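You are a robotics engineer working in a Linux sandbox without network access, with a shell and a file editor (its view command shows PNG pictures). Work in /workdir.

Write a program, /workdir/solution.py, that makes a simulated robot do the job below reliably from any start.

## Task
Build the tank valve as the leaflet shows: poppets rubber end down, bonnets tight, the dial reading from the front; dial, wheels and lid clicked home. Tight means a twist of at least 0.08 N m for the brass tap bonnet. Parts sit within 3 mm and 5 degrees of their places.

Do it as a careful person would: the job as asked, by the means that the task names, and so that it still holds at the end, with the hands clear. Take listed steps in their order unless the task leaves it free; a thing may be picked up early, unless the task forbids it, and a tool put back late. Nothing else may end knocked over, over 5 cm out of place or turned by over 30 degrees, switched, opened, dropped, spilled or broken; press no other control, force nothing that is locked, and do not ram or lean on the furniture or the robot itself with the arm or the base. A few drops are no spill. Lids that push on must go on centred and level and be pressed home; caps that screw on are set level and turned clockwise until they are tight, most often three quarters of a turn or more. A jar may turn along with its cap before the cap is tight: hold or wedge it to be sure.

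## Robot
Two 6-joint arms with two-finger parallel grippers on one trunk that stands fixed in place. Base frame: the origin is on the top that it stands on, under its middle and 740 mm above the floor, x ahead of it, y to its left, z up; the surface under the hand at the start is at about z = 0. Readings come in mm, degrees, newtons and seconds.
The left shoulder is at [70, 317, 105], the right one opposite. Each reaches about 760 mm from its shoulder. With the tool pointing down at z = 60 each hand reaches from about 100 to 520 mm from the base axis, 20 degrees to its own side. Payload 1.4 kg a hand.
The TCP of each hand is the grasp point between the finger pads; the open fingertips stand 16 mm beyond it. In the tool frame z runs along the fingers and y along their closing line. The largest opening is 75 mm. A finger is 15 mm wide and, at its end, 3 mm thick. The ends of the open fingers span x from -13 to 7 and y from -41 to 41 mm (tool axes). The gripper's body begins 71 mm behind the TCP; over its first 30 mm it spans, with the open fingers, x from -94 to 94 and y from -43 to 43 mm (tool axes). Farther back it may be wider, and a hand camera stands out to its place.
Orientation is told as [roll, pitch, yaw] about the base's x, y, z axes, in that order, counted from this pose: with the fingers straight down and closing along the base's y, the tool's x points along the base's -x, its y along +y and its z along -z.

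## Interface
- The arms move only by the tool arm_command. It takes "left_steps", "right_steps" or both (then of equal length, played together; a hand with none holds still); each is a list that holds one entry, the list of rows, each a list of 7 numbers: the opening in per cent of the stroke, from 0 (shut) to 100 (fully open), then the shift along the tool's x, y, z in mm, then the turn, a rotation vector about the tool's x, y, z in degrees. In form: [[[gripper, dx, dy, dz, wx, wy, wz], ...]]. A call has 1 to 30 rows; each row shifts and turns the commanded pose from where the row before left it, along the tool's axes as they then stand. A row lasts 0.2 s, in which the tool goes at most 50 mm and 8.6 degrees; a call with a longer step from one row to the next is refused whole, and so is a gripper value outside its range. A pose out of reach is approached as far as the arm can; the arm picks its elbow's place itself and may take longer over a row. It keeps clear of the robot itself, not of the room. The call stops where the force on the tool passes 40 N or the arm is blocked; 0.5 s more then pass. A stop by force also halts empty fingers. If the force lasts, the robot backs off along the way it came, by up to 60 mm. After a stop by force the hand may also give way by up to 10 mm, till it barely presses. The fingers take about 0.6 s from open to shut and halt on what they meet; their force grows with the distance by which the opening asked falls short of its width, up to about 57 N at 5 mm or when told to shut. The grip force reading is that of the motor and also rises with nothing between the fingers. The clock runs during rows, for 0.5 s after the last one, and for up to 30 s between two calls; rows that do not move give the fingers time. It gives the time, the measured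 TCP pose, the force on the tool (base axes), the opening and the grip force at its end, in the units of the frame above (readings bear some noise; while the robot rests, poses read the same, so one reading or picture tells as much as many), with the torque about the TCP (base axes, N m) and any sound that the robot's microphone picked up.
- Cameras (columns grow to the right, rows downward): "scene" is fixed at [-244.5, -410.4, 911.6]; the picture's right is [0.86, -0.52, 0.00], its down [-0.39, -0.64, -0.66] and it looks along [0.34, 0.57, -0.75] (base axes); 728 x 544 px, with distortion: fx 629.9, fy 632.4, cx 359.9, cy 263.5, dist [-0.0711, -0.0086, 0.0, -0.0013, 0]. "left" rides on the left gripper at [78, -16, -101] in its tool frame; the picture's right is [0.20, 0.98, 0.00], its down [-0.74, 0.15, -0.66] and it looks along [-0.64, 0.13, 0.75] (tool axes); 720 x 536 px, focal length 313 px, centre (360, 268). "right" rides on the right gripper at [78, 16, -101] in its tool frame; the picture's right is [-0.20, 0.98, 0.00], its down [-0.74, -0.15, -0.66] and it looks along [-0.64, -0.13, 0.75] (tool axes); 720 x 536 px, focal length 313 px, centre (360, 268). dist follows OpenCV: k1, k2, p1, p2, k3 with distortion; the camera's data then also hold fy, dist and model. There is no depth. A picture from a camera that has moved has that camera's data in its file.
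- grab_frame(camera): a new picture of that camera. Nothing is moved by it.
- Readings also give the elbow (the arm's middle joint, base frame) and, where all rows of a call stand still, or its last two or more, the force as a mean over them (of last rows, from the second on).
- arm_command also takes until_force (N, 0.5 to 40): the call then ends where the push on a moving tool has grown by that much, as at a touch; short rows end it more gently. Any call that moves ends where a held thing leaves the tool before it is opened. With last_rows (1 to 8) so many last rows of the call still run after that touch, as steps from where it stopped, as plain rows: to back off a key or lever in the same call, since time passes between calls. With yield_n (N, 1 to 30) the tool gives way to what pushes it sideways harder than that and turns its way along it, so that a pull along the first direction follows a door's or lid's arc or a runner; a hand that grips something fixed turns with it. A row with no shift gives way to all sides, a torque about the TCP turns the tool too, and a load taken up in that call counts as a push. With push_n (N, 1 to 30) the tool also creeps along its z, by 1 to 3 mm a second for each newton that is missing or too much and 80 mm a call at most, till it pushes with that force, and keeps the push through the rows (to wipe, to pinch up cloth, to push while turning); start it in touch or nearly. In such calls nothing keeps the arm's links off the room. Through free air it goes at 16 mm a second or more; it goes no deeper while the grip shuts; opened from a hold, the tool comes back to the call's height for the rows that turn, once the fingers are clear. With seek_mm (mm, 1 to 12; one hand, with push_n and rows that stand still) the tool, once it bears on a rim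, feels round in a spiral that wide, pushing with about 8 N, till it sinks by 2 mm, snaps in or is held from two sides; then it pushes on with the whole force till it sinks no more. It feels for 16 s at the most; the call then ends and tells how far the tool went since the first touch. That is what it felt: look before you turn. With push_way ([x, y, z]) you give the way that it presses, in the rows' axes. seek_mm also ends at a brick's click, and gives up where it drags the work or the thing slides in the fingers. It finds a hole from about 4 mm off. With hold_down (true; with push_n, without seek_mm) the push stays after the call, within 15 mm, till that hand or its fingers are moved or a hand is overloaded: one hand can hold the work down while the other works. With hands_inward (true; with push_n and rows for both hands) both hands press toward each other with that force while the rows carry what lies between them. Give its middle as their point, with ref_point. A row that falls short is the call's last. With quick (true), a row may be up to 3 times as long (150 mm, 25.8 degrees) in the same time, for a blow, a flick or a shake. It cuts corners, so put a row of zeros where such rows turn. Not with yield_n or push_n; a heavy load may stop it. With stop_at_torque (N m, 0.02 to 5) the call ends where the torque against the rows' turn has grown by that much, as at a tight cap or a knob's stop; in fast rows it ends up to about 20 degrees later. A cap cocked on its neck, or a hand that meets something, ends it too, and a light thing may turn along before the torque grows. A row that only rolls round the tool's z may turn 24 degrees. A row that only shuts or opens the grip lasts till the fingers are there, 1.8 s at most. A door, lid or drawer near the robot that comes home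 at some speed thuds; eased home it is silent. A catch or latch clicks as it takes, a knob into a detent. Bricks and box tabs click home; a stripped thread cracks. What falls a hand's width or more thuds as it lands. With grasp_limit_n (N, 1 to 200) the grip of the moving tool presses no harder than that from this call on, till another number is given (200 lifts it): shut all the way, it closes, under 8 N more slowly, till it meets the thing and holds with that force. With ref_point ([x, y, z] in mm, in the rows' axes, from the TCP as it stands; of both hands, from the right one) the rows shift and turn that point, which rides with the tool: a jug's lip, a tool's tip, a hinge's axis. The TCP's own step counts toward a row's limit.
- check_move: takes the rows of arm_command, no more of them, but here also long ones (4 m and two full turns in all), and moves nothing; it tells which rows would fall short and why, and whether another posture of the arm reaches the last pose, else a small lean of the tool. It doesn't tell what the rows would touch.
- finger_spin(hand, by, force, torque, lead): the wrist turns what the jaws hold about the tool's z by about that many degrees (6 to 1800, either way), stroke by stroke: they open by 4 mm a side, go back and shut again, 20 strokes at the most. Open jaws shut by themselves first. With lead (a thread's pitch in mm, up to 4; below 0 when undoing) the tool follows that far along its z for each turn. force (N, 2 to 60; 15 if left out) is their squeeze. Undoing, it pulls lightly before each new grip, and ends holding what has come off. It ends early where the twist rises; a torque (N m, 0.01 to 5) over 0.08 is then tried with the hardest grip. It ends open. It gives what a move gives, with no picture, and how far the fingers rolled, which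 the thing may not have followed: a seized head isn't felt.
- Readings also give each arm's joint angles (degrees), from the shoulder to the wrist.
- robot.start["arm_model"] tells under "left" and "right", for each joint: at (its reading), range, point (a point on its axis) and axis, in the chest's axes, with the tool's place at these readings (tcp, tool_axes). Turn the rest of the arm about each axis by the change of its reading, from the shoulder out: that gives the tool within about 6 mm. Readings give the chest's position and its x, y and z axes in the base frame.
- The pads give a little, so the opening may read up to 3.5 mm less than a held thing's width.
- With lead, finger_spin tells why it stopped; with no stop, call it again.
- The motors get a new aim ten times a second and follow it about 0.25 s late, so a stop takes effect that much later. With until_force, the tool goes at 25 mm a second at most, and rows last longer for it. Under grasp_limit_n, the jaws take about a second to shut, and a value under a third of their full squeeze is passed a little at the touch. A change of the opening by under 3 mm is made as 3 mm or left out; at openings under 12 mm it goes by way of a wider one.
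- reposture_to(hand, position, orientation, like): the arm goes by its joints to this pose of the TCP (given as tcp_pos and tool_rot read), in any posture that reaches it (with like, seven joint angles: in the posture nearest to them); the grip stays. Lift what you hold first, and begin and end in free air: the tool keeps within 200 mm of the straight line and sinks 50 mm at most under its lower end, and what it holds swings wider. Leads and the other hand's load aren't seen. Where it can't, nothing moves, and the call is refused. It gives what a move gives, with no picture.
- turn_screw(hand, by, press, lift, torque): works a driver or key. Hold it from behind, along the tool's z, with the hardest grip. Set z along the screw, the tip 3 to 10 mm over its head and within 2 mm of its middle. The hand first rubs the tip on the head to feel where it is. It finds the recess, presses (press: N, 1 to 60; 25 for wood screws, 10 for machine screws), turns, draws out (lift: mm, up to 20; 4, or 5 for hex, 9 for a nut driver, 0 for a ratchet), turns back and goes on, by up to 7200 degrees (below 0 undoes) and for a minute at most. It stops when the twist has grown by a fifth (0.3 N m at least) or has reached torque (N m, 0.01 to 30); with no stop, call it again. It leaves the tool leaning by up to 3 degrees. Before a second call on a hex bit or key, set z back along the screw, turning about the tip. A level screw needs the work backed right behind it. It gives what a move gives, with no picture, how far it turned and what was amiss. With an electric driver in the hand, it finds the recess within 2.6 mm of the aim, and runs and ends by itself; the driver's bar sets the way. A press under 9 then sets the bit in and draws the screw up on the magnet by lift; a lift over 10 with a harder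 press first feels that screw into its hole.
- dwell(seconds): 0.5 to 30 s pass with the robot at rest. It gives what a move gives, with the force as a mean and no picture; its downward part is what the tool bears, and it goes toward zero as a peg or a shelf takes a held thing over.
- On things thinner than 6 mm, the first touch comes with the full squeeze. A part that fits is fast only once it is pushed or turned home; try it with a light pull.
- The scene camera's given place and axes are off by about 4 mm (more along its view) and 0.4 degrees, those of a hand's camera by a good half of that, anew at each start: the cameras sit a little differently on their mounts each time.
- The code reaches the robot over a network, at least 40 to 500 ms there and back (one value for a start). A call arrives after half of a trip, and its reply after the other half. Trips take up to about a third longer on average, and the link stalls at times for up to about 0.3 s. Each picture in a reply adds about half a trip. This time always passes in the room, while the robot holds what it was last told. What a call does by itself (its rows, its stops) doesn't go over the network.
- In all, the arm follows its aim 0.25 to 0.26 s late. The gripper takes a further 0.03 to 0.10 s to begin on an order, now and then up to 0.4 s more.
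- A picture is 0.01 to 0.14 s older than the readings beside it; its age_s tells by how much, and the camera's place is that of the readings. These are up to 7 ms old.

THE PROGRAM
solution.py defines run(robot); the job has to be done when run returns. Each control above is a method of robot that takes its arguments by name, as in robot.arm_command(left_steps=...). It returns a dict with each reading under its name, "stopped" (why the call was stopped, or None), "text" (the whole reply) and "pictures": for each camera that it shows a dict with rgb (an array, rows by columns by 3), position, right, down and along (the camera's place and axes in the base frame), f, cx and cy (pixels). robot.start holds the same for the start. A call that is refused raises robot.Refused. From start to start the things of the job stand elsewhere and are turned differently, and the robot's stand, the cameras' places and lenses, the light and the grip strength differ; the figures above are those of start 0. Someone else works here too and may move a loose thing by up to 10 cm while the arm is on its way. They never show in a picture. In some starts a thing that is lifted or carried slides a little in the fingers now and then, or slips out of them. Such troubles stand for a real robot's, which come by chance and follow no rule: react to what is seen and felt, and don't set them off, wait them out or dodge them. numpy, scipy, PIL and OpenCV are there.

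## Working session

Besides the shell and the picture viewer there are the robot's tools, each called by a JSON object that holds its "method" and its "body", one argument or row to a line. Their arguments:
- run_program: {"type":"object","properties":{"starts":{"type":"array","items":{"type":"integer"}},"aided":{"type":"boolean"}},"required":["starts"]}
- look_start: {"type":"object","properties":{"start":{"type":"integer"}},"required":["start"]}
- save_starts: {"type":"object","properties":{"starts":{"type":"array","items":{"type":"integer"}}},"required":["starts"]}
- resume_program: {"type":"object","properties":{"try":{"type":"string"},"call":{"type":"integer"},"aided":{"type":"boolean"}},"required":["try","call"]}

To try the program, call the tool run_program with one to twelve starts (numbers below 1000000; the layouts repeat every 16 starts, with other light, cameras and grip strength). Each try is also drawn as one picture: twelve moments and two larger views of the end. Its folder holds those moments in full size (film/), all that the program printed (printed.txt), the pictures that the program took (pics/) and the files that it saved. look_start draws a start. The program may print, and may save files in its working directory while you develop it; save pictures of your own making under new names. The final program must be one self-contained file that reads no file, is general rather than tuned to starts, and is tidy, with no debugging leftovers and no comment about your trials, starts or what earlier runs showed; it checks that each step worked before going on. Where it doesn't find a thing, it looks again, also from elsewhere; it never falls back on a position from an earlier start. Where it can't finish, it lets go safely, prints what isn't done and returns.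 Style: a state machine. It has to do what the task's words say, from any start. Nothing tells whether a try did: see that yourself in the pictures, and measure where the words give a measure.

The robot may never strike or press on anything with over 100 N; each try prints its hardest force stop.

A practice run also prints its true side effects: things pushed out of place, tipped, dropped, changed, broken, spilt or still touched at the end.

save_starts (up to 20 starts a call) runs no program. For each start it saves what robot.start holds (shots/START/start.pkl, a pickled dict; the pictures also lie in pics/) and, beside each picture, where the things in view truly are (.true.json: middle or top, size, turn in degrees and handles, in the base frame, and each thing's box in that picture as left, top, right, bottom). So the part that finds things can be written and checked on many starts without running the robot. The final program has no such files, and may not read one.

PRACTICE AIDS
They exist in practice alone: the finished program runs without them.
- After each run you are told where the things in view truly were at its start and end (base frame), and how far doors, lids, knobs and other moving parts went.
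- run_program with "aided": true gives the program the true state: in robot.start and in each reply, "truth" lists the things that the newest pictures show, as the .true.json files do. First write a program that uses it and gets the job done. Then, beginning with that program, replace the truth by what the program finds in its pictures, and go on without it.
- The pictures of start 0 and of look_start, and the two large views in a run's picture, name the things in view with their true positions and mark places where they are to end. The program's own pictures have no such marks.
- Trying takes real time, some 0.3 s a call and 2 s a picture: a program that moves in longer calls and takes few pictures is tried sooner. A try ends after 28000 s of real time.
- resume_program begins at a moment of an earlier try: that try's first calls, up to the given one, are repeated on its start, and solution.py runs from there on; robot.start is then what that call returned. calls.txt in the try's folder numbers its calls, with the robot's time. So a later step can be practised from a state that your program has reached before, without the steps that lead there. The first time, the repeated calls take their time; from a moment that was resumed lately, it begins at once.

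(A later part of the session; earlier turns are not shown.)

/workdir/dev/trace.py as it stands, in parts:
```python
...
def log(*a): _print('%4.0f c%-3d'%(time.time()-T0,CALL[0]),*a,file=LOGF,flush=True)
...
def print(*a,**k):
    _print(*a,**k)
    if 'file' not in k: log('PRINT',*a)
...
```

```bash
cd /workdir && cat dev/trace.py dev/sb.sh dev/brief.sh dev/res.sh dev/build.sh; W=220 dev/sb.sh runs/025_start146 14 6; W=220 dev/sb.sh runs/025_start150 14 6
```

```text
# ---- dev only: tracing ----
import pickle,time,traceback
np.set_printoptions(precision=1, suppress=True, linewidth=250)
LOGF=open('log.txt','w'); T0=time.time(); CALL=[0]; FITS=[]; TRUTH={}; LAST_TRUTH=[]
_print=print
def log(*a): _print('%4.0f c%-3d'%(time.time()-T0,CALL[0]),*a,file=LOGF,flush=True)
KINDS={'tap poppet':POPPET,'brass tap bonnet':BONNET,'gauge magnet rotor':ROTOR,'level dial':DIAL,'red hand wheel':RED_WHEEL,'green hand wheel':GREEN_WHEEL,'yellow valve housing':HOUSING,'vent hose stub':STUB,'clear housing lid':LID,'small drilled block':BLOCK,'tank valve leaflet':LEAFLET}
def thing_of(t):
    k=KINDS[t['name']]; base=flat(*t['centre'][:2],t['foot_top_z'][0],t['yaw']+{DIAL:90,HOUSING:90,LEAFLET:90}.get(k,0))
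    if t['tilt']>45: base=base@k.rests[1]
    return Thing(k,base,k is LEAFLET)
def take_truth(r):
    if r.get('truth') is not None:
        LAST_TRUTH[:]=r['truth']
        for t in r['truth']:
            same=[k for k in TRUTH if k[0]==t['name']]
            near=[k for k in same if norm(np.array(k[1])-t['centre'])<15]
            if not near and len(same)>=(2 if KINDS.get(t['name']) in(POPPET,BONNET,STUB) else 1): near=[min(same,key=lambda k:norm(np.array(k[1])-t['centre']))]
            for k in near: del TRUTH[k]
            TRUTH[t['name'],tuple(t['centre'])]=t
def spy(robot):
    take_truth(robot.start)
    for name in ('arm_command','grab_frame','finger_spin','dwell'):
        def wrapped(f=getattr(robot,name),name=name,**kw):
            CALL[0]+=1
            try: r=f(**kw)
            except Exception as e: log('   REFUSED',name,e); raise
            take_truth(r)
            extra=[l for l in r.get('text','').split('\n') if not l.startswith(('left_','right_','clock','chest','left joints','right joints'))]
            if name!='grab_frame':
                h='left' if 'left_steps' in kw or kw.get('hand')=='left' else 'right'
                o={k:v for k,v in kw.items() if 'steps' not in k and k!='push_way'}
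                log('     ',name[:3],h[0],len(kw.get(h+'_steps',[[]])[0]),o or '','t%.0f'%r['clock'],'tcp',r[h+'_tcp_pos'],'F',r[h+'_contact_force'],'w',r[h+'_grip_width'],*(['T',r[h+'_wrist_torque'],'yaw',r[h+'_tool_rot'][2]] if 'stop_at_torque' in kw else []),*[e[:330].replace('; the commanded pose now lies on the row\'s line, as far along as the tool got','') for e in extra])
            return r
        setattr(robot,name,wrapped)
def wrap_method(cls,name,after):
    f=getattr(cls,name)
    def g(self,*a,**k):
        r=f(self,*a,**k); after(self,r,*a,**k); return r
    setattr(cls,name,g)
LAGS=[]
_send=Arm.send
def send(self,readings,**o):
    r=_send(self,readings,**o)
    if not r: log('           lag mm',(self.reading-readings[-1])[:3,3])
    return r
Arm.send=send
def _look(self,v): v.call=CALL[0]; v.h=self.name; v.width=self.width; v.mount=self.mount; v.truth=list(LAST_TRUTH)
wrap_method(Arm,'look',_look)
def tr(thing,view):
    T=[t for t in view.truth if KINDS.get(t['name']) is thing.kind]; t=min(T,key=lambda t:norm(thing.middle-t['centre']),default=None)
    return ['TRUE',t['centre'],t['tilt'],t['yaw']] if t else []
def report(tag,thing,view,fit,start=None):
    c=carry(fit.pose,thing.kind.shape.middle)
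    T=[t for t in view.truth if KINDS.get(t['name']) is thing.kind]; t=min(T,key=lambda t:norm(c-t['centre']),default=None)
    log('  ',tag,thing.kind.name,'q%.2f'%fit.quality,fit.points,'at',c,'tilt %.1f yaw %.1f'%(angle_between(fit.pose[:3,2],UP),yaw_of(fit.pose)),*(['TRUE',t['centre'],t['tilt'],t['yaw']] if t else []))
    FITS.append(dict(call=view.call,h=view.h,tag=tag,kind=thing.kind.name,pose=fit.pose,camera=view.camera,q=fit.quality,width=view.width,mount=view.mount,screens=None))
def _conf(s,r,thing,view):
    log('   confirm',thing.kind.name,r,'at',thing.middle,'tilt %.0f yaw %.0f'%(angle_between(thing.pose[:3,2],UP),yaw_of(thing.pose)),'doubt %.1f'%thing.doubt,'scores',np.array(sorted(SC)[::-1][:4]).round(2).tolist(),*tr(thing,view)); SC.clear()
    FITS.append(dict(call=view.call,h=view.h,tag='confirm' if r else 'GONE',kind=thing.kind.name,pose=thing.pose,camera=view.camera,q=0,width=view.width,mount=view.mount,things=[(t.kind.name,t.pose,t.seated) for t in s.bench.things if t is not thing]))
SC=[]
wrap_method(Spotter,'score',lambda s,r,*a: SC.append(r))
_cf=Spotter.confirm
Spotter.confirm=lambda s,t,v:(SC.clear(),_cf(s,t,v))[1]
wrap_method(Spotter,'confirm',_conf)
_disc=Spotter.discover
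def disc(s,view):
    old=list(s.bench.things); known=[(t.kind.name,t.pose,t.seated) for t in old]; L=_disc(s,view)
    FITS.append(dict(call=view.call,h=view.h,tag='survey',kind=None,pose=None,camera=view.camera,q=0,width=view.width,mount=view.mount,truth=view.truth,things=known,upset=[k.name for k in s.upset],fallen=[k.name for k in s.fallen]))
    for t in s.bench.things:
        if t not in old:
            log('   FOUND in',view.call,t.kind.name,t.middle,'tilt %.0f yaw %.0f'%(angle_between(t.pose[:3,2],UP),yaw_of(t.pose)),'doubt %.1f'%t.doubt,*tr(t,view))
            FITS.append(dict(call=view.call,h=view.h,tag='found',kind=t.kind.name,pose=t.pose,camera=view.camera,q=0,width=view.width,mount=view.mount))
    log('   view',view.call,'leads',[(l.thing.kind.name,round(float(l.score),2),l.thing.middle.round().tolist()) for l in L],'missing',[k.name for k in s.bench.missing()])
    return L
Spotter.discover=disc
def _ov(s,v): v.call=CALL[0]; v.h='scene'; v.width=0; v.mount=np.eye(4); v.truth=[]
wrap_method(Job,'overview',_ov)
def _seat(s,r,view):
    report('check',s.placed,view,r[0]); log('      off',r[1],'likeness',np.round(s.spotter.likeness(Thing(s.placed.kind,r[0].pose),view),2).tolist() if 0 else '','fast',s.fast)
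    FITS[-1]['things']=[(t.kind.name,t.pose,t.seated) for t in s.bench.things if t is not s.placed]
wrap_method(Job,'judge',_seat)
_fv=find_valve
def find_valve(*a):
    f=_fv(*a); log('   valve q %.2f'%f.quality,to_step(f.pose)); return f
def _load(s,r,arm,view,aside): report('load',arm.load.thing,view,r); log('      in hand',to_step(inverse(arm.tool)@r.pose@arm.load.grip.tool),'slide',to_step(inverse(arm.load.pinch)@inverse(arm.tool)@r.pose@inverse(arm.load.taken)@arm.load.pinch))
wrap_method(Eyes,'fit_load',_load)
LASTFIT=[None]
wrap_method(Eyes,'fit',lambda s,r,*a:LASTFIT.__setitem__(0,r))
def _base(s,r,view): b=s.bench.base(s.steps[0]); report('base',b,view,LASTFIT[0]); log('      base off',to_step(flat(0,0,-75)@inverse(b.pose)@r@flat(0,0,75)))
wrap_method(Job,'see_base',_base)
def _fr(s,r,thing,views,*a):
    pass
wrap_method(Eyes,'fit_resting',_fr)
def _plan(s,m,step,things):
    if m: log('MOVE',step.title,m.arm.name,'cost %.1f'%m.cost,'from',m.thing.middle,'tilt %.0f/%.0f'%tuple(angle_between((p@m.grip.tool)[:3,2],-UP) for p in(m.start,m.goal)),'w',m.grip.width,'bite',m.grip.bite,'final' if m.final else 'RELAY %s tilt %.0f>%.0f'%(m.goal[:3,3],angle_between(m.start[:3,2],UP),angle_between(m.goal[:3,2],UP)))
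wrap_method(Planner,'plan',_plan); wrap_method(Planner,'rescue',_plan)
def _ss(s,seat): log('      over seat',to_step(inverse(seat)@s.arm.tool@s.arm.load.pose))
wrap_method(Job,'sight_seat',_ss)
for _n in State.__members__:
    if hasattr(Job,_n.lower()):
        def _w(self,*a,f=getattr(Job,_n.lower()),n=_n):
            log(n); snapshot(self,n); return f(self,*a)
        setattr(Job,_n.lower(),_w)
import copy,zlib,base64,os
def snapshot(job,n):
    if n not in ('PLAN','SCREW','INSERT','PRESS','ALIGN','CHECK','RECOVER'): return
    def enc(o,memo):
        if id(o) in memo: return ('ref',memo[id(o)])
        if o is job.robot: return ('robot',)
        if isinstance(o,Kind): return ('kind',o.name)
        if isinstance(o,Step): return ('step',o.title)
        if isinstance(o,(View,np.random.Generator)): return ('val',None)
        if isinstance(o,(list,tuple,set)): return (type(o).__name__,[enc(x,memo) for x in o])
        if type(o).__name__ in('Job','Arm','Bench','Eyes','Planner','Spotter','Calibration','Search','Move','Load','Thing','Grip','Lead'):
            memo[id(o)]=len(memo); return ('obj',type(o).__name__,memo[id(o)],{k:enc(v,memo) for k,v in vars(o).items() if k!='leads'})
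        return ('val',o)
    os.makedirs('states',exist_ok=True); pickle.dump((n,enc(job,{})),open('states/%03d_%s.pkl'%(CALL[0],n),'wb'))
def revive(data,robot):
    K={k.name:k for k in list(LOOSE_THINGS)+[VALVE,STAND,LEAFLET]}; memo={}
    def dec(e):
        t=e[0]
        if t=='ref': return memo[e[1]]
        if t=='robot': return robot
        if t=='kind': return K[e[1]]
        if t=='step': return next(s for s in LEAFLET_STEPS if s.title==e[1])
        if t=='val': return e[1]
        if t=='obj':
            o=memo[e[2]]=object.__new__(globals()[e[1]]); vars(o).update({k:dec(v) for k,v in e[3].items()}); return o
        return dict(list=list,tuple=tuple,set=set)[t](dec(x) for x in e[1])
    n,e=data; job=dec(e); job.bench.dice=np.random.default_rng(0); job.spotter.leads=[]
    return n,job
RESUME={}
def print(*a,**k):
    _print(*a,**k)
    if 'file' not in k: log('PRINT',*a)
def run(robot):
    spy(robot); job=None
    if RESUME:
        CALL[0]=RESUME['call']; n,job=revive(pickle.loads(zlib.decompress(base64.b64decode(RESUME['data']))),robot)
        job.find_valve=lambda: (delattr(job,'find_valve'),State[n])[1]
    job=job or Job(robot)
    try: job.run()
    except Exception: log(traceback.format_exc()); print('CRASH',traceback.format_exc()[-600:])
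    finally: pickle.dump(dict(fits=FITS,lags=LAGS,things=[(t.kind.name,t.pose,t.seated) for t in job.bench.things]),open('fits.pkl','wb'))
#!/bin/bash
# sb.sh run_dir [before] [after]: the log round each setback
for c in $(grep "PRINT Setback" $1/log.txt | awk '{print substr($2,2)}'); do echo "=== $1 call $c"; W=${W:-190} dev/brief.sh $1 $((c-${2:-7})) $((c+${3:-0})) | grep -v "^c[0-9]* \(SURVEY\|PLAN\|RECOVER\)"; done
#!/bin/bash
# brief.sh run_dir [from_call] [to_call]
awk -v a=${2:-0} -v b=${3:-9999} '{c=substr($2,2)+0; if (c>=a && c<=b) print}' $1/log.txt | grep -v "lag mm\|${HIDE:-base off\|in hand\|FOUND\| base valve\| base housing}" | sed 's/stopped in row \([0-9]*\) ([a-z]* hand): the force on the tool changed by as much as was asked/STOP\1/; s/{.until_force.: \([0-9.]*\)}/u\1/; s/stops so far: [0-9]*, the hardest at [0-9]* N//; s/{.hand.*1.25}//; s/  */ /g; s/^ *[0-9]* c/c/' | cut -c1-${W:-170}
#!/bin/bash
# res.sh run_dir call_STATE [extra]: build a solution.py that resumes from that snapshot
cd /workdir; python3 - $1/states/$2.pkl ${2%_*} > v/resume.py <<'P'
import sys,zlib,base64
print("RESUME.update(call=%d,data=%r)"%(int(sys.argv[2]),base64.b64encode(zlib.compress(open(sys.argv[1],'rb').read())).decode()))
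P
dev/build.sh dev/trace.py v/resume.py "${@:3}"
#!/bin/bash
# build.sh [extra dev files]  -> solution.py
cd /workdir; cat src/*.py "$@" > solution.py; python3 -m py_compile solution.py && wc -l solution.py
=== runs/025_start146 call 269
c255 arm r 3 t649 tcp [329.7, -133.1, 99.2] F [-0.9, 0.4, 0.3] w 33.8
c256 arm r 16 t653 tcp [333.4, -135.2, 98.8] F [-1.7, 0.8, -1.3] w 33.8
c257 arm r 3 {'grasp_limit_n': 20} t656 tcp [333.2, -135.2, 99.0] F [1.1, 0.7, 0.8] w 21.8
c258 arm r 17 {'stop_at_torque': 0.1} t660 tcp [329.2, -133.3, 98.6] F [-0.9, -0.5, 0.3] w 21.8 T [-0.03, -0.01, -0.16] yaw -17.1 stopped in row 16 (right hand): the torque grew by the amount asked; the commanded pose is
c259 arm r 3 {'grasp_limit_n': 57.0} t662 tcp [329.0, -133.0, 98.6] F [-1.0, 0.3, 0.2] w 21.1
c260 arm r 11 {'stop_at_torque': 0.2} t666 tcp [329.2, -133.1, 98.4] F [-0.9, 0.2, -1.0] w 21.3 T [0.0, -0.02, -0.03] yaw -28.5 stopped in row 10 (right hand): the torque grew by the amount asked; the commanded pose is n
c261 arm r 3 t668 tcp [329.2, -133.0, 98.4] F [-0.2, -0.1, 0.7] w 34.2
c262 arm r 4 t669 tcp [329.4, -133.3, 124.0] F [-0.8, -0.1, 0.3] w 34.2
c262 CHECK
c263 check bonnet q0.72 258 at [ 329.4 -126.2 89.2] tilt 0.5 yaw -0.3
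c263 off [-0.4 0. 1. -0.4 0.2 0. ] likeness fast True
c263 MOVE rotor left cost 9.1 from [366.4 302.8 10. ] tilt 15/15 w 20 bite 1 final
c263 APPROACH
c264 arm r 12 t674 tcp [284.0, -299.2, 431.9] F [0.8, 0.7, -1.2] w 34.2
c265 arm l 12 t677 tcp [363.0, 302.0, 82.6] F [0.2, 0.3, 0.7] w 41.9
c266 confirm rotor True at [363. 300.7 9.8] tilt 0 yaw 90 doubt 1.1 scores [0.81, 0.81]
c266 GRASP
c267 arm l 2 t679 tcp [360.4, 301.3, 58.1] F [1.4, 0.2, -0.1] w 41.9
c268 arm l 5 u12 t681 tcp [360.6, 299.8, 34.5] F [-0.7, 0.0, 0.6] w 41.9
c269 arm l 3 {'grasp_limit_n': 20} t685 tcp [361.1, 300.0, 33.6] F [0.3, 0.5, 0.6] w 0.0
c269 PRINT Setback: the fingers did not close on the rotor
c270 arm l 3 t687 tcp [361.1, 300.0, 33.6] F [0.2, 0.1, -0.4] w 29.0
c271 arm l 4 t689 tcp [360.9, 300.8, 62.5] F [-0.6, 0.2, -1.3] w 29.0
c271 MOVE rotor left cost 9.1 from [363. 300.7 9.8] tilt 15/15 w 20 bite 1 final
c271 APPROACH
c272 arm l 20 t694 tcp [363.0, 296.6, 79.0] F [0.6, -0.1, 0.0] w 41.9
c273 confirm rotor False at [363. 300.7 9.8] tilt 0 yaw 180 doubt 1.1 scores [0.0]
c273 view 273 leads [] missing []
c273 MOVE rotor left cost 8.9 from [311.8 277.9 10. ] tilt 15/15 w 20 bite 1 final
c273 APPROACH
c274 arm l 30 t703 tcp [314.1, 278.3, 78.0] F [-0.4, 0.1, 0.2] w 41.9
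c275 confirm rotor True at [311.5 277.5 9.7] tilt 0 yaw 0 doubt 1.1 scores [0.85, 0.85, 0.39, 0.39]
c275 GRASP
=== runs/025_start150 call 190
c176 arm r 12 t390 tcp [284.5, -300.9, 431.5] F [0.2, 0.8, 1.3] w 34.2
c177 arm l 12 t393 tcp [255.0, 174.8, 72.0] F [-0.1, 0.7, -0.7] w 46.9
c178 confirm bonnet True at [264.8 177.3 10.2] tilt 90 yaw 125 doubt 2.0 scores [0.74, 0.73, 0.5, 0.44]
c178 GRASP
c179 arm l 2 t395 tcp [255.5, 177.6, 52.6] F [-0.7, -1.3, 1.0] w 46.9
c180 arm l 6 u12 t396 tcp [254.0, 177.8, 26.5] F [0.5, -0.3, 1.0] w 46.9
c181 arm l 3 {'grasp_limit_n': 57.0} t398 tcp [254.8, 177.2, 26.6] F [0.2, -0.2, 0.0] w 24.1
c182 arm l 5 t399 tcp [254.1, 178.7, 70.4] F [-0.8, 0.7, -1.5] w 24.1
c183 load bonnet q0.74 194 at [264.5 177.8 53.6] tilt 89.6 yaw 19.1
c183 CARRY
c184 arm l 28 t406 tcp [184.7, 100.7, 247.8] F [-0.1, -0.4, -0.5] w 24.1
c185 arm l 28 t412 tcp [106.4, 122.1, 78.2] F [-0.1, -0.1, 0.2] w 24.1
c185 SET_DOWN
c186 load bonnet q0.86 194 at [121.2 120.9 61. ] tilt 0.3 yaw 149.8
c187 arm l 8 u12 t413 tcp [106.6, 121.7, 76.1] F [-1.7, 1.3, 2.9] w 24.1 left hand out of reach, approached as far as the arm can: row 2 (row 2: the arm would meet the robot's body; short by 5.0 mm and 0.0 degrees)
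c188 arm l 3 t414 tcp [106.6, 121.8, 76.1] F [-0.7, 1.4, 2.1] w 24.1 left hand out of reach, approached as far as the arm can: row 1 (row 1: the arm would meet the robot's body; short by 12.0 mm and 0.0 degrees)
c189 arm l 25 u5 t420 tcp [106.3, 121.7, 75.6] F [0.3, 0.1, 4.8] w 24.1
c190 arm l 24 u9 t425 tcp [106.3, 121.7, 75.6] F [-1.1, -0.5, 4.6] w 24.1
c190 PRINT Setback: the bonnet does not get down to the bench there
c190 CARRY
c191 arm l 21 t430 tcp [123.7, 193.1, 120.6] F [-0.5, 0.9, -2.1] w 24.1
c192 arm l 21 t435 tcp [77.2, 181.8, 120.5] F [-0.2, 1.0, -1.0] w 24.1
c193 arm l 20 t440 tcp [127.6, 121.4, 72.5] F [-0.8, -0.6, 0.3] w 24.1
c193 SET_DOWN
c194 load bonnet q0.89 192 at [121.4 119.1 62.4] tilt 1.1 yaw 30.1
c195 arm l 8 u12 t442 tcp [125.1, 122.1, 35.8] F [-0.6, 0.1, 0.2] w 24.1
c196 arm l 8 u5 t444 tcp [124.3, 121.2, 26.3] F [0.2, 0.7, -0.2] w 24.1 STOP8
```

```bash
cd /workdir && for d in runs/0{1[0-9],2[0-9]}_start*; do [ -f $d/log.txt ] || continue; n=$(grep -c "slipped out" $d/log.txt); e=$(grep "PRINT" $d/log.txt | tail -1 | cut -c12-90); echo "$(basename $d) slips $n | $e"; done | awk '$3>0 || $0 !~ /built/' | tail -70; ls runs | wc -l
```

```text
010_start4 slips 0 | 
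010_start9 slips 0 | 
011_start4 slips 0 | 
011_start9 slips 0 | 
012_start4 slips 0 | 
012_start9 slips 0 | 
013_start1 slips 0 | 
013_start2 slips 1 | RINT Setback: no arm can bring the rotor to its place
013_start4 slips 2 | RINT Setback: no arm can bring the right hose stub to its place
013_start8 slips 0 | RINT Setback: the fingers met something beside the bonnet
014_start0 slips 0 | 
014_start10 slips 0 | RINT Setback: there is no clear way for the left arm
014_start11 slips 0 | 
014_start12 slips 0 | 
014_start13 slips 0 | 
014_start14 slips 0 | 
014_start15 slips 0 | 
014_start3 slips 0 | 
014_start5 slips 0 | 
014_start6 slips 0 | 
014_start7 slips 0 | 
014_start9 slips 0 | 
015_start100 slips 0 | RINT Not done: red wheel, green wheel, housing, left hose stub, right hose stub
015_start101 slips 0 | RINT Not done: rotor, dial, red wheel, green wheel, housing, left hose stub, ri
015_start102 slips 2 | RINT Not done: right hose stub, lid
015_start104 slips 0 | RINT Not done: right poppet, left bonnet, right bonnet, rotor, dial, red wheel,
015_start96 slips 0 | RINT Not done: right poppet, left bonnet, right bonnet, rotor, dial, red wheel,
015_start98 slips 0 | 
015_start99 slips 1 | RINT Not done: green wheel, housing, left hose stub, right hose stub, lid
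016_start114 slips 0 | RINT CRASH Traceback (most recent call last):
016_start115 slips 0 | RINT CRASH Traceback (most recent call last):
016_start117 slips 0 | RINT CRASH Traceback (most recent call last):
016_start119 slips 0 | RINT CRASH Traceback (most recent call last):
016_start120 slips 0 | RINT CRASH Traceback (most recent call last):
016_start121 slips 0 | 
016_start123 slips 0 | RINT CRASH Traceback (most recent call last):
016_start125 slips 0 | 
017_start8 slips 0 | 
017_start9 slips 0 | 
019_start135 slips 1 | RINT Not done: lid
019_start136 slips 0 | RINT Not done: right bonnet, rotor, dial, red wheel, green wheel, housing, left
019_start137 slips 1 | RINT The valve is built.
019_start141 slips 0 | RINT Not done: right bonnet, rotor, dial, red wheel, green wheel, housing, left
021_start130 slips 1 | RINT The valve is built.
021_start133 slips 1 | RINT Not done: right bonnet, rotor, dial, red wheel, green wheel, housing, left
021_start136 slips 1 | RINT The valve is built.
021_start137 slips 1 | RINT The valve is built.
023_start10 slips 0 | RINT Not done: housing, left hose stub, right hose stub, lid
023_start26 slips 1 | RINT The valve is built.
025_start145 slips 1 | RINT The valve is built.
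025_start151 slips 4 | RINT The valve is built.
025_start153 slips 1 | RINT Not done: rotor, dial, red wheel, green wheel, housing, left hose stub, ri
87
```

```bash
cd /workdir && grep -h -B2 "slipped out" runs/0{19,2[0-9]}_start*/log.txt | grep " arm " | sed 's/  */ /g' | cut -c1-330 | tail -50
```

```text
 955 c497 arm r 20 t1307 tcp [236.2, -358.4, 94.7] F [-0.3, 0.4, -0.2] w 0.0 stops so far: 7, the hardest at 54 N stopped in row 16 (right hand): the held thing left the tool; the commanded pose is now the measured one
 755 c406 arm l 23 t1085 tcp [526.1, 309.0, 124.8] F [1.8, -0.4, 1.0] w 0.0 stops so far: 3, the hardest at 202 N stopped in row 6 (left hand): the held thing left the tool; the commanded pose is now the measured one
 551 c352 arm l 25 t855 tcp [313.9, 297.3, 104.0] F [-1.0, 0.5, -1.2] w 0.0 stopped in row 4 (left hand): the held thing left the tool; the commanded pose is now the measured one
 197 c72 arm r 12 t204 tcp [363.0, -243.2, 131.0] F [-0.9, -0.8, -0.3] w 0.0 stopped in row 6 (right hand): the held thing left the tool; the commanded pose is now the measured one
 579 c380 arm l 17 t865 tcp [404.7, 54.2, 153.0] F [1.0, -0.3, -0.1] w 0.0 heard: thud stopped in row 9 (left hand): the held thing left the tool; the commanded pose is now the measured one
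 660 c467 arm r 24 t1046 tcp [405.2, -356.1, 158.3] F [-1.9, -0.4, -0.6] w 0.0 heard: thud stopped in row 9 (right hand): the held thing left the tool; the commanded pose is now the measured one
 117 c69 arm r 5 t178 tcp [410.5, -307.8, 89.5] F [-0.9, 0.1, -0.4] w 0.0 stopped in row 5 (right hand): the held thing left the tool; the commanded pose is now the measured one
 309 c54 arm r 13 t168 tcp [304.0, -204.3, 122.1] F [-0.9, -0.7, 1.0] w 0.0 stopped in row 9 (right hand): the held thing left the tool; the commanded pose is now the measured one
 337 c104 arm r 5 t267 tcp [130.7, 188.9, 80.1] F [0.1, 0.4, 1.2] w 0.0 stopped in row 5 (right hand): the held thing left the tool; the commanded pose is now the measured one
 668 c397 arm r 18 t962 tcp [404.6, -235.1, 148.4] F [-0.1, 0.8, -0.2] w 0.0 stopped in row 4 (right hand): the held thing left the tool; the commanded pose is now the measured one
 712 c422 arm r 20 t1031 tcp [148.4, 103.9, 165.8] F [0.5, 0.7, 0.7] w 0.0 stopped in row 4 (right hand): the held thing left the tool; the commanded pose is now the measured one
 739 c433 arm l 18 t1070 tcp [213.0, 146.3, 151.9] F [-0.9, 0.2, -0.2] w 0.0 heard: thud stopped in row 10 (left hand): the held thing left the tool; the commanded pose is now the measured one
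 549 c299 arm l 28 t720 tcp [384.6, 190.4, 164.9] F [0.7, 0.0, 0.0] w 4.0 head pan, tilt: [9.5, 54.9] heard: thud stopped in row 17 (left hand): the held thing left the tool; the commanded pose is now the measured one
```

```bash
cd /workdir && grep -l "head pan" runs/*/log.txt; W=260 dev/brief.sh runs/025_start153 292 312; ls runs/025_start153 runs/025_start153/film
```

```text
runs/025_start153/log.txt
c292 arm l 16 t707 tcp [315.8, 450.4, 71.3] F [-1.1, -0.1, 0.9] w 42.2 head pan, tilt: [9.5, 54.9]
c293 confirm rotor True at [317.7 449.8 9.8] tilt 0 yaw 105 doubt 1.0 scores [0.77, 0.77]
c293 GRASP
c294 arm l 2 t709 tcp [315.0, 449.4, 49.8] F [-0.5, -1.2, 0.8] w 42.2 head pan, tilt: [9.5, 54.9]
c295 arm l 5 u12 t710 tcp [315.5, 449.4, 24.8] F [-0.3, 1.1, 0.0] w 42.2 head pan, tilt: [9.5, 54.9]
c296 arm l 3 {'grasp_limit_n': 20} t713 tcp [315.6, 450.5, 24.9] F [-0.3, -0.6, 0.5] w 18.8 head pan, tilt: [9.5, 54.9]
c297 arm l 5 t715 tcp [315.9, 450.7, 69.1] F [0.4, -0.2, -1.8] w 18.8 head pan, tilt: [9.5, 54.9]
c298 load rotor q0.92 127 at [317.3 449.9 54.5] tilt 0.4 yaw 105.0
c298 CARRY
c299 arm l 28 t720 tcp [384.6, 190.4, 164.9] F [0.7, 0.0, 0.0] w 4.0 head pan, tilt: [9.5, 54.9] heard: thud stopped in row 17 (left hand): the held thing left the tool; the commanded pose is now the measured one
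c299 PRINT Setback: the rotor has slipped out of the fingers
c299 RECOVER
c299 SURVEY
c300 arm l 6 t722 tcp [348.8, 239.4, 272.6] F [0.2, -0.2, 0.4] w 15.0 head pan, tilt: [9.5, 54.9] heard: thud, thud, thud, thud
c301 view 301 leads [] missing ['rotor']
c301 SURVEY
c302 arm l 16 t728 tcp [283.6, 196.3, 191.5] F [0.3, 0.4, 1.5] w 15.0 head pan, tilt: [9.5, 54.9]
c303 view 303 leads [] missing ['rotor']
c303 SURVEY
c304 arm l 7 t732 tcp [448.3, 227.4, 219.6] F [-2.1, 0.5, -0.9] w 15.0 head pan, tilt: [9.5, 54.9]
c305 view 305 leads [] missing ['rotor']
c305 SURVEY
c306 arm l 10 t736 tcp [296.1, 331.6, 114.4] F [0.8, -0.2, -0.2] w 15.0 head pan, tilt: [9.5, 54.9]
c307 view 307 leads [] missing ['rotor']
c308 view 308 leads [] missing ['rotor']
c308 SURVEY
c309 arm l 19 t744 tcp [286.2, 296.4, 432.2] F [0.0, 0.2, -1.7] w 15.0 head pan, tilt: [9.5, 54.9]
c310 arm r 18 t748 tcp [332.9, 39.8, 208.5] F [-0.3, 0.2, 0.0] w 15.0 head pan, tilt: [9.5, 54.9]
c311 confirm green wheel True at [463. 39.9 8.2] tilt 0 yaw 2 doubt 1.8 scores [0.6, 0.6, 0.59, 0.57]
c311 view 311 leads [] missing ['rotor']
c311 SURVEY
c312 arm r 11 t753 tcp [323.3, 42.1, 222.7] F [-0.5, -0.4, -1.1] w 15.0 head pan, tilt: [9.5, 54.9]
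runs/025_start153:
calls.txt
film
film.png
fits.pkl
log.txt
pics
printed.txt
solution.py
states

runs/025_start153/film:
00_0s.png
01_42s.png
02_110s.png
03_160s.png
04_235s.png
05_338s.png
06_471s.png
07_650s.png
08_845s.png
09_927s.png
10_1032s.png
11_1104s.png
```

View /workdir/runs/025_start153/film.png

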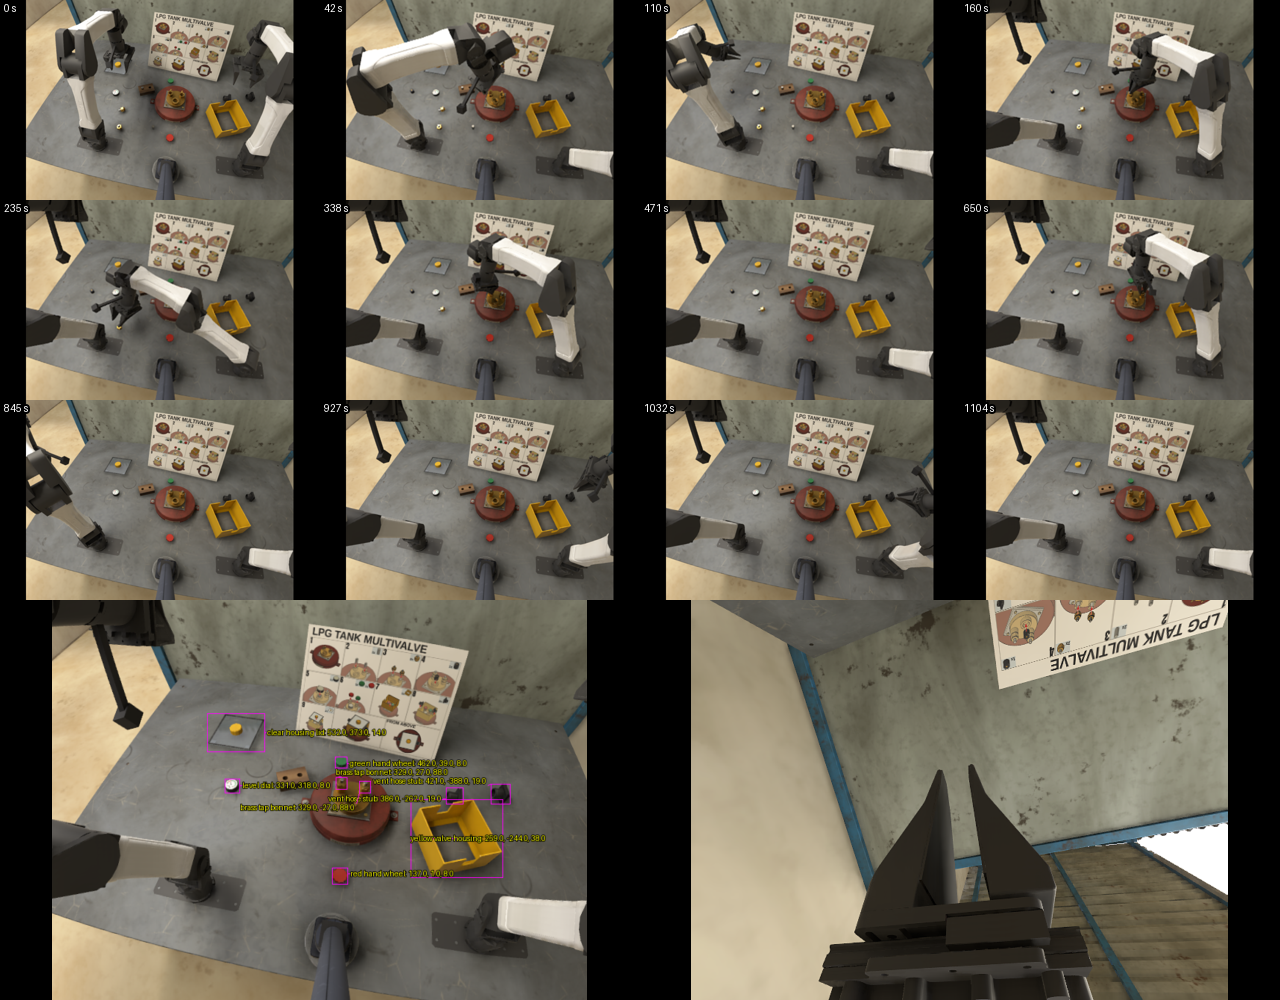

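```bash
cd /workdir && head -12 runs/025_start153/calls.txt | cut -c1-250; cat runs/025_start153/printed.txt | head; ls runs/025_start153/pics | head -8; cat runs/025_start153/pics/*scene.json | head -c 1200; echo; head -20 runs/025_start153/log.txt | cut -c1-200
```

```text
1 0.2 s grab_frame
2 3.4 s arm_command
3 3.6 s grab_frame
4 6.7 s arm_command
5 6.9 s grab_frame
6 14.3 s arm_command
7 14.5 s grab_frame
8 18.9 s arm_command
9 19.1 s grab_frame
10 26.4 s arm_command
11 26.6 s grab_frame
12 29.3 s arm_command
Setback: the rotor has slipped out of the fingers
The rotor is nowhere to be seen.
Not done: rotor, dial, red wheel, green wheel, housing, left hose stub, right hose stub, lid
000_left.json
000_left.png
000_right.json
000_right.png
000_scene.json
000_scene.png
001_left.json
001_left.png
{"position": [-88.1, 12.0, 633.7], "right": [0.1642, -0.9864, 0.0], "down": [-0.8073, -0.1344, -0.5746], "along": [0.5668, 0.0943, -0.8184], "f": 395.6, "cx": 359.9, "cy": 263.5, "fy": 397.1, "dist": [-0.0711, -0.0086, 0.0, -0.0013, 0], "model": "radial", "age_s": 0.032}{"position": [-88.1, 12.0, 633.7], "right": [0.1642, -0.9864, 0.0], "down": [-0.8073, -0.1344, -0.5746], "along": [0.5668, 0.0943, -0.8184], "f": 395.6, "cx": 359.9, "cy": 263.5, "fy": 397.1, "dist": [-0.0711, -0.0086, 0.0, -0.0013, 0], "model": "radial", "age_s": 0.023}{"position": [-88.1, 12.0, 633.7], "right": [0.1642, -0.9864, 0.0], "down": [-0.8073, -0.1344, -0.5746], "along": [0.5668, 0.0943, -0.8184], "f": 395.6, "cx": 359.9, "cy": 263.5, "fy": 397.1, "dist": [-0.0711, -0.0086, 0.0, -0.0013, 0], "model": "radial", "age_s": 0.032}{"position": [-88.1, 12.0, 633.7], "right": [0.1642, -0.9864, 0.0], "down": [-0.8073, -0.1344, -0.5746], "along": [0.5668, 0.0944, -0.8184], "f": 395.6, "cx": 359.9, "cy": 263.5,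 "fy": 397.1, "dist": [-0.0711, -0.0086, 0.0, -0.0013, 0], "model": "radial", "age_s": 0.02}{"position": [-88.1, 12.0, 633.7], "right": [0.1642, -0.9864, 0.0], "down": [-0.8073, -0.1344, -0.5746], "along": [0.
   0 c0   FIND_VALVE
   3 c2         arm l 11  t3 tcp [283.7, 299.1, 430.0] F [-0.5, -0.7, 1.2] w 15.0 head pan, tilt: [9.5, 54.9]
   3 c2              lag mm [-1.1 -0.9 -1.4]
   6 c4         arm r 11  t7 tcp [283.1, -298.9, 430.5] F [-0.1, 1.1, -0.3] w 15.5 head pan, tilt: [9.5, 54.9]
   6 c4              lag mm [-1.7  1.1 -0.9]
  10 c5      valve q 0.81 [312.8  -4.6   4.8  -0.1  -0.2  -0.4]
  14 c5      valve q 0.78 [312.7  -4.6   4.9  -0.1  -0.2  -0.4]
  27 c5   CALIBRATE
  29 c6         arm l 12  t14 tcp [340.8, 86.1, 163.9] F [0.2, 0.7, 0.5] w 15.0 head pan, tilt: [9.5, 54.9]
  29 c6              lag mm [1.  1.1 2.5]
  32 c8         arm l 15  t19 tcp [222.7, 15.7, 155.5] F [1.2, -1.8, 0.8] w 15.0 head pan, tilt: [9.5, 54.9]
  32 c8              lag mm [-0.5 -1.3  1.5]
  37 c10        arm l 29  t26 tcp [256.2, 106.3, 177.4] F [0.4, -1.1, 0.9] w 15.0 head pan, tilt: [9.5, 54.9]
  37 c10             lag mm [-0.6  0.4 -0.3]
  40 c12        arm l 8  t29 tcp [221.0, 20.2, 181.8] F [-0.2, 1.8, -0.6] w 15.0 head pan, tilt: [9.5, 54.9]
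  40 c12             lag mm [ 0.5 -0.1 -1.1]
  43 c14        arm l 28  t36 tcp [274.3, 110.4, 146.6] F [-0.4, -0.7, 1.3] w 15.0 head pan, tilt: [9.5, 54.9]
  43 c14             lag mm [0.9 1.3 1.8]
  45 c16        arm l 9  t40 tcp [218.6, 68.4, 186.4] F [-0.7, 0.1, -1.0] w 15.0 head pan, tilt: [9.5, 54.9]
  45 c16             lag mm [-1.3 -1.5  0.7]
```

```bash
cd /workdir && grep -h "out of reach" runs/02[1-5]_start*/log.txt | sed 's/  */ /g' | sed 's/F \[[^]]*\]//; s/hand out of reach, approached as far as the arm can//' | cut -c1-200 | head -60; W=230 dev/sb.sh runs/025_start151 8 0 | head -24
```

```text
 762 c497 arm l 3 t1172 tcp [311.8, -110.0, 153.6]  w 45.6 left : row 1 (row 1: the arm can't take that pose from this posture; short by 0.0 mm and 3.0 degrees)
 299 c240 arm l 5 {'until_force': 12} t494 tcp [115.6, -168.4, 34.1]  w 46.5 left : row 5 (row 5: the arm would meet the robot's body; short by 4.0 mm and 0.0 degrees)
 299 c241 arm l 1 t495 tcp [116.0, -168.1, 33.4]  w 46.5 left : row 1 (row 1: the arm would meet the robot's body; short by 7.0 mm and 0.0 degrees)
 299 c242 arm l 1 t496 tcp [116.0, -168.1, 33.4]  w 46.5 left : row 1 (row 1: the arm would meet the robot's body; short by 7.0 mm and 0.0 degrees)
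 299 c243 arm l 1 t497 tcp [116.0, -168.1, 33.4]  w 46.5 left : row 1 (row 1: the arm would meet the robot's body; short by 5.0 mm and 0.0 degrees)
 307 c234 arm l 5 {'until_force': 12} t526 tcp [115.3, -169.1, 38.2]  w 47.5 left : row 4 (row 4: the arm would meet the robot's body; short by 4.0 mm and 0.0 degrees)
 307 c235 arm l 1 t527 tcp [115.3, -169.0, 38.1]  w 47.5 left : row 1 (row 1: the arm would meet the robot's body; short by 11.0 mm and 0.0 degrees)
 307 c236 arm l 1 t528 tcp [115.3, -169.0, 38.1]  w 47.5 left : row 1 (row 1: the arm would meet the robot's body; short by 11.0 mm and 0.0 degrees)
 308 c237 arm l 1 t529 tcp [115.3, -169.0, 38.1]  w 47.5 left : row 1 (row 1: the arm would meet the robot's body; short by 12.0 mm and 0.0 degrees)
 817 c647 arm r 8 {'until_force': 12} t1453 tcp [214.0, -192.1, 43.8]  w 24.1 right : row 7 (row 7: the arm would meet the robot's body; short by 3.0 mm and 0.0 degrees)
 818 c648 arm r 1 t1454 tcp [213.9, -192.2, 43.8]  w 24.1 right : row 1 (row 1: the arm would meet the robot's body; short by 11.0 mm and 0.0 degrees)
 500 c623 arm r 8 {'until_force': 12} t1223 tcp [215.0, -194.6, 41.1]  w 24.2 right : row 8 (row 8: the arm would meet the robot's body; short by 5.0 mm and 0.0 degrees)
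 501 c624 arm r 1 t1224 tcp [215.0, -194.7, 41.1]  w 23.9 right : row 1 (row 1: the arm would meet the robot's body; short by 8.0 mm and 0.0 degrees)
 408 c235 arm r 6 {'until_force': 12} t473 tcp [40.4, -139.7, 39.4]  w 47.0 right : row 5 (row 5: the arm would meet the robot's body; short by 4.0 mm and 0.0 degrees)
 408 c236 arm r 1 t474 tcp [40.4, -139.7, 39.4]  w 47.0 right : row 1 (row 1: the arm would meet the robot's body; short by 12.0 mm and 1.0 degrees)
 408 c237 arm r 1 t475 tcp [40.4, -139.7, 39.3]  w 47.0 right : row 1 (row 1: the arm would meet the robot's body; short by 12.0 mm and 1.0 degrees)
 408 c238 arm r 1 t476 tcp [40.4, -139.7, 39.3]  w 47.0 right : row 1 (row 1: the arm would meet the robot's body; short by 12.0 mm and 1.0 degrees)
 737 c578 arm r 7 {'until_force': 12} t1086 tcp [214.2, -190.8, 45.3]  w 24.4 right : row 6 (row 6: the arm would meet the robot's body; short by 5.0 mm and 0.0 degrees)
 738 c579 arm r 2 t1087 tcp [214.2, -190.9, 45.3]  w 24.4 right : row 1 (row 1: the arm would meet the robot's body; short by 8.0 mm and 0.0 degrees)
 436 c187 arm l 8 {'until_force': 12} t413 tcp [106.6, 121.7, 76.1]  w 24.1 left : row 2 (row 2: the arm would meet the robot's body; short by 5.0 mm and 0.0 degrees)
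 436 c188 arm l 3 t414 tcp [106.6, 121.8, 76.1]  w 24.1 left : row 1 (row 1: the arm would meet the robot's body; short by 12.0 mm and 0.0 degrees)
 329 c91 arm r 1 t246 tcp [132.8, 191.8, 41.3]  w 43.5 right : row 1 (row 1: the arm would meet the other arm; short by 5.0 mm and 0.0 degrees)
 329 c92 arm r 1 t247 tcp [132.8, 191.8, 41.2]  w 43.5 right : row 1 (row 1: the arm would meet the other arm; short by 5.0 mm and 0.0 degrees)
 329 c93 arm r 1 t248 tcp [132.8, 191.8, 41.2]  w 43.5 right : row 1 (row 1: the arm would meet the other arm; short by 5.0 mm and 0.0 degrees)
 334 c100 arm r 1 t261 tcp [128.6, 189.2, 40.0]  w 43.5 right : row 1 (row 1: the arm would meet the other arm; short by 3.0 mm and 0.0 degrees)
 335 c101 arm r 1 t262 tcp [128.6, 189.2, 39.9]  w 43.5 right : row 1 (row 1: the arm would meet the other arm; short by 3.0 mm and 0.0 degrees)
=== runs/025_start151 call 93
c85 check poppet q0.91 83 at [ 329.2 -126.1 76.8] tilt 0.5 yaw 30.0
c85 off [-0.1 0.1 0.7 -0.5 -0. -0. ] likeness fast False
c85 MOVE left bonnet right cost 4.3 from [138.5 181.6 16.2] tilt 15/15 w 22 bite 4.0 final
c85 APPROACH
c86 arm l 17 t235 tcp [283.8, 299.1, 432.8] F [0.6, -0.7, -2.2] w 20.7
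c87 arm r 21 t240 tcp [134.5, 191.6, 82.8] F [-0.7, -2.4, 0.2] w 43.5
c88 confirm bonnet True at [138.5 182.4 16.5] tilt 0 yaw -85 doubt 1.1 scores [0.74, 0.74, 0.74, 0.73]
c88 confirm bonnet True at [233. 255.5 11.8] tilt 90 yaw -152 doubt 1.8 scores [0.61, 0.61, 0.59, 0.41]
c88 GRASP
c89 arm r 2 t243 tcp [133.8, 191.0, 60.8] F [0.2, 2.1, 0.0] w 43.5
c90 arm r 5 u12 t245 tcp [132.8, 191.9, 41.2] F [0.9, -1.1, 1.2] w 43.5
c91 arm r 1 t246 tcp [132.8, 191.8, 41.3] F [-0.4, -0.6, 0.5] w 43.5 right hand out of reach, approached as far as the arm can: row 1 (row 1: the arm would meet the other arm; short by 5.0 mm and 0.0 degrees)
c92 arm r 1 t247 tcp [132.8, 191.8, 41.2] F [-0.6, -0.1, 0.5] w 43.5 right hand out of reach, approached as far as the arm can: row 1 (row 1: the arm would meet the other arm; short by 5.0 mm and 0.0 degrees)
c93 arm r 1 t248 tcp [132.8, 191.8, 41.2] F [-0.1, -0.8, -0.2] w 43.5 right hand out of reach, approached as far as the arm can: row 1 (row 1: the arm would meet the other arm; short by 5.0 mm and 0.0 degrees)
c93 PRINT Setback: the fingers did not get down to the bonnet
=== runs/025_start151 call 104
c96 arm r 13 t256 tcp [131.0, 189.6, 82.8] F [-0.4, 0.1, 0.1] w 43.5
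c97 confirm bonnet True at [137.7 182.2 16.9] tilt 0 yaw 35 doubt 1.1 scores [0.72, 0.72, 0.72, 0.7]
c97 GRASP
c98 arm r 2 t258 tcp [129.4, 189.1, 60.6] F [0.9, 2.5, 0.4] w 43.5
c99 arm r 5 u12 t260 tcp [128.7, 189.2, 40.0] F [0.0, 0.7, -0.2] w 43.5
c100 arm r 1 t261 tcp [128.6, 189.2, 40.0] F [-0.2, 1.2, 0.8] w 43.5 right hand out of reach, approached as far as the arm can: row 1 (row 1: the arm would meet the other arm; short by 3.0 mm and 0.0 degrees)
c101 arm r 1 t262 tcp [128.6, 189.2, 39.9] F [0.5, 1.2, -0.3] w 43.5 right hand out of reach, approached as far as the arm can: row 1 (row 1: the arm would meet the other arm; short by 3.0 mm and 0.0 degrees)
```

```bash
cd /workdir && cat dev/g6.py | head -40; cat dev/inject.py; ls shots | tr '\n' ' '; ls dev
```

```text
from g1 import *
def load_job(path):
    src=open('/workdir/dev/trace.py').read(); exec(src[src.index('def revive'):src.index('RESUME={}')],globals())
    return revive(pickle.load(open(path,'rb')),None)[1]
if __name__=='__main__':
  for p,h in (('024_start10/states/626_RECOVER.pkl',1),('023_start26/states/650_RECOVER.pkl',1),('023_start26/states/237_RECOVER.pkl',0),('023_start10/states/243_RECOVER.pkl',0)):
    job=load_job('/workdir/runs/'+p); arm=job.arms[h]; b=job.bench
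    *body,tl=arm.frames(arm.joints); B=place_balls(tl,gripper_balls(arm.side,round(arm.width)))[0]
    print(p,arm.joints.round(),arm.tool[:3,3])
    for k,s in enumerate(STAND.shape.solids):
        d=s.distance(B[:,:3])-B[:,3]
        if d.min()<70: print('  solid',k,d.min().round(1),B[d.argmin()].round(),gripper_balls(arm.side,round(arm.width))[d.argmin()].round())
    for f,balls,n in zip(body,LINK_BALLS,'upper fore wrist motor'.split()):
        L=place_balls(f,balls)[0]; print('  ',n,'to stand',[(k,(s.distance(L[:,:3])-L[:,3]).min().round()) for k,s in enumerate(STAND.shape.solids) if (s.distance(L[:,:3])-L[:,3]).min()<60],'to hand',ball_gaps(B[None],L).round())

# ---- dev only: miss the hole on purpose at the first try, to test the recovery ----
_rng=np.random.default_rng(int(time.time()*1000)%100000); _seen=set(); _ins=Job.insert; _see=Job.see_base; _OFF=[None,0]
def _insert(self):
    _OFF[0]=None
    if self.step.title not in _seen:
        _seen.add(self.step.title); a=_rng.uniform(0,6.28); _OFF[:]=2.4*np.array([math.cos(a),math.sin(a),0]),2; log('INJECT',_OFF[0])
    try: return _ins(self)
    finally: _OFF[0]=None
def _see_base(self,view):
    r=_see(self,view)
    if _OFF[0] is not None and _OFF[1]>0: _OFF[1]-=1; r=shifted(r,_OFF[0])
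    return r
Job.insert=_insert; Job.see_base=_see_base
_sw=Arm.swing; _did=set()
_al=Job.sight_seat
def _ss2(self):
    s=_al(self)
    return s@flat(0,0,0,4) if self.step.kind is DIAL else s
Job.sight_seat=_ss2
0 1 10 1001 1002 11 12 13 14 15 16 17 2 26 3 4 42 5 6 7 8 9 aided.py
ba0.pkl
ba0.py
ba1.pkl
ba1.py
ba2.pkl
ba2.py
ba3.pkl
ba3.py
ba4.pkl
ba4.py
ba5.py
ba6.pkl
ba6.py
brief.sh
build.sh
c1.py
c2.py
c3.py
c4.py
d0.py
d1.py
d10.py
d11.py
d12.py
d13.py
d14.py
d15.py
d16.py
d2.py
d3.py
d4.py
d5.py
d6.py
d7.py
d8.py
d9.py
dial1.py
dr.py
drop_exp.py
e.py
e1.py
e2.py
e3.py
e4.py
e5.py
e6.py
ed.py
err1.py
err2.py
err3.py
err4.py
exp1.py
f1.py
f2.py
f3.pkl
f3.py
g1.py
g2.py
g3.py
g4.py
g5.py
g6.py
hyp.pkl
ih.py
ih2.py
ih3.py
inject.py
job0.py
k1.py
kin0.py
l1.py
l2.py
lag0.py
lag1.py
lag2.py
lay.py
layouts.pkl
lib.py
mklay.py
mont.py
p1.py
p2.pkl
p2.py
pv.py
r1.py
res.sh
s1.py
sb.sh
se1.py
se2.py
se3.py
self_exp.py
shapefit.py
show.py
sl1.py
sl2.py
st1.py
st2.py
st3.py
st4.py
sv.py
t1.py
tones.pkl
trace.py
vis0.py
vs.py
w1.py
x_core.py
x_kin.py
xl.py
z1.py
z2.py
z3.py
z4.py
```

```bash
cd /workdir && python3 - <<'P'
import glob,re,numpy as np
rows=[]
for d in sorted(glob.glob('runs/025_*')):
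    L=open(d+'/log.txt').read().split('\n'); ing=False
    for i,l in enumerate(L):
        if l.endswith(' GRASP'): ing=True
        elif 'RECOVER' in l: ing=False
        elif ing and 'in hand' in l:
            v=[float(x) for x in re.search(r'in hand \[([^\]]*)\]',l).group(1).split()]
            k=re.search(r'load (\D*) q',L[i-1]).group(1); rows.append((d[-3:],l.split()[1],k,v)); ing=False
V=np.array([r[3] for r in rows]); print(len(V)); print(np.percentile(V,[1,5,25,50,75,95,99],axis=0).round(1))
for r in rows:
    if abs(r[3][2])>2.2 or abs(r[3][0])>2.2: print(r)
P
```

```text
155
[[-2.8 -0.5 -3.4 -1.  -8.8 -0.6]
 [-1.4 -0.4 -2.5 -0.5 -1.1 -0.4]
 [-0.6 -0.1 -1.1 -0.2 -0.2 -0.2]
 [ 0.   0.1 -0.4  0.   0.1  0. ]
 [ 0.4  0.4  0.4  0.2  0.4  0.1]
 [ 1.2  0.6  1.3  0.7  1.1  0.4]
 [ 2.9  0.7  2.1  1.1  2.7  0.8]]
('138', 'c250', 'bonnet', [2.5, 0.3, -0.3, -0.0, 0.7, -0.1])
('138', 'c517', 'housing', [-3.8, -0.5, -1.5, -0.2, 0.1, 0.1])
('138', 'c574', 'hose stub', [-4.4, 1.3, -2.3, 3.4, 2.8, 1.1])
('143', 'c387', 'housing', [0.2, 0.3, -3.1, 0.1, 0.1, -0.0])
('145', 'c114', 'poppet', [-0.6, -0.0, -3.3, -0.2, 1.0, 0.2])
('145', 'c378', 'green wheel', [2.1, 0.4, -2.6, 0.3, 0.2, 0.3])
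('145', 'c392', 'green wheel', [2.7, 0.1, 0.9, 0.2, -0.3, -0.3])
('149', 'c299', 'dial', [0.6, 0.7, -2.4, 0.6, -1.1, -0.2])
('149', 'c338', 'green wheel', [3.2, 0.6, -4.8, 0.1, -9.1, -0.2])
('149', 'c411', 'hose stub', [-0.4, 0.5, 2.5, -0.5, -0.7, -0.1])
('150', 'c369', 'housing', [0.8, 0.7, -2.7, 0.3, 0.0, 0.1])
('151', 'c281', 'rotor', [-0.3, 0.3, -2.6, -0.2, 0.4, -0.1])
('151', 'c351', 'green wheel', [3.4, 0.6, -3.5, 0.5, -8.7, -0.1])
('152', 'c174', 'bonnet', [0.3, -0.4, -2.8, -0.2, -0.1, -0.7])
```

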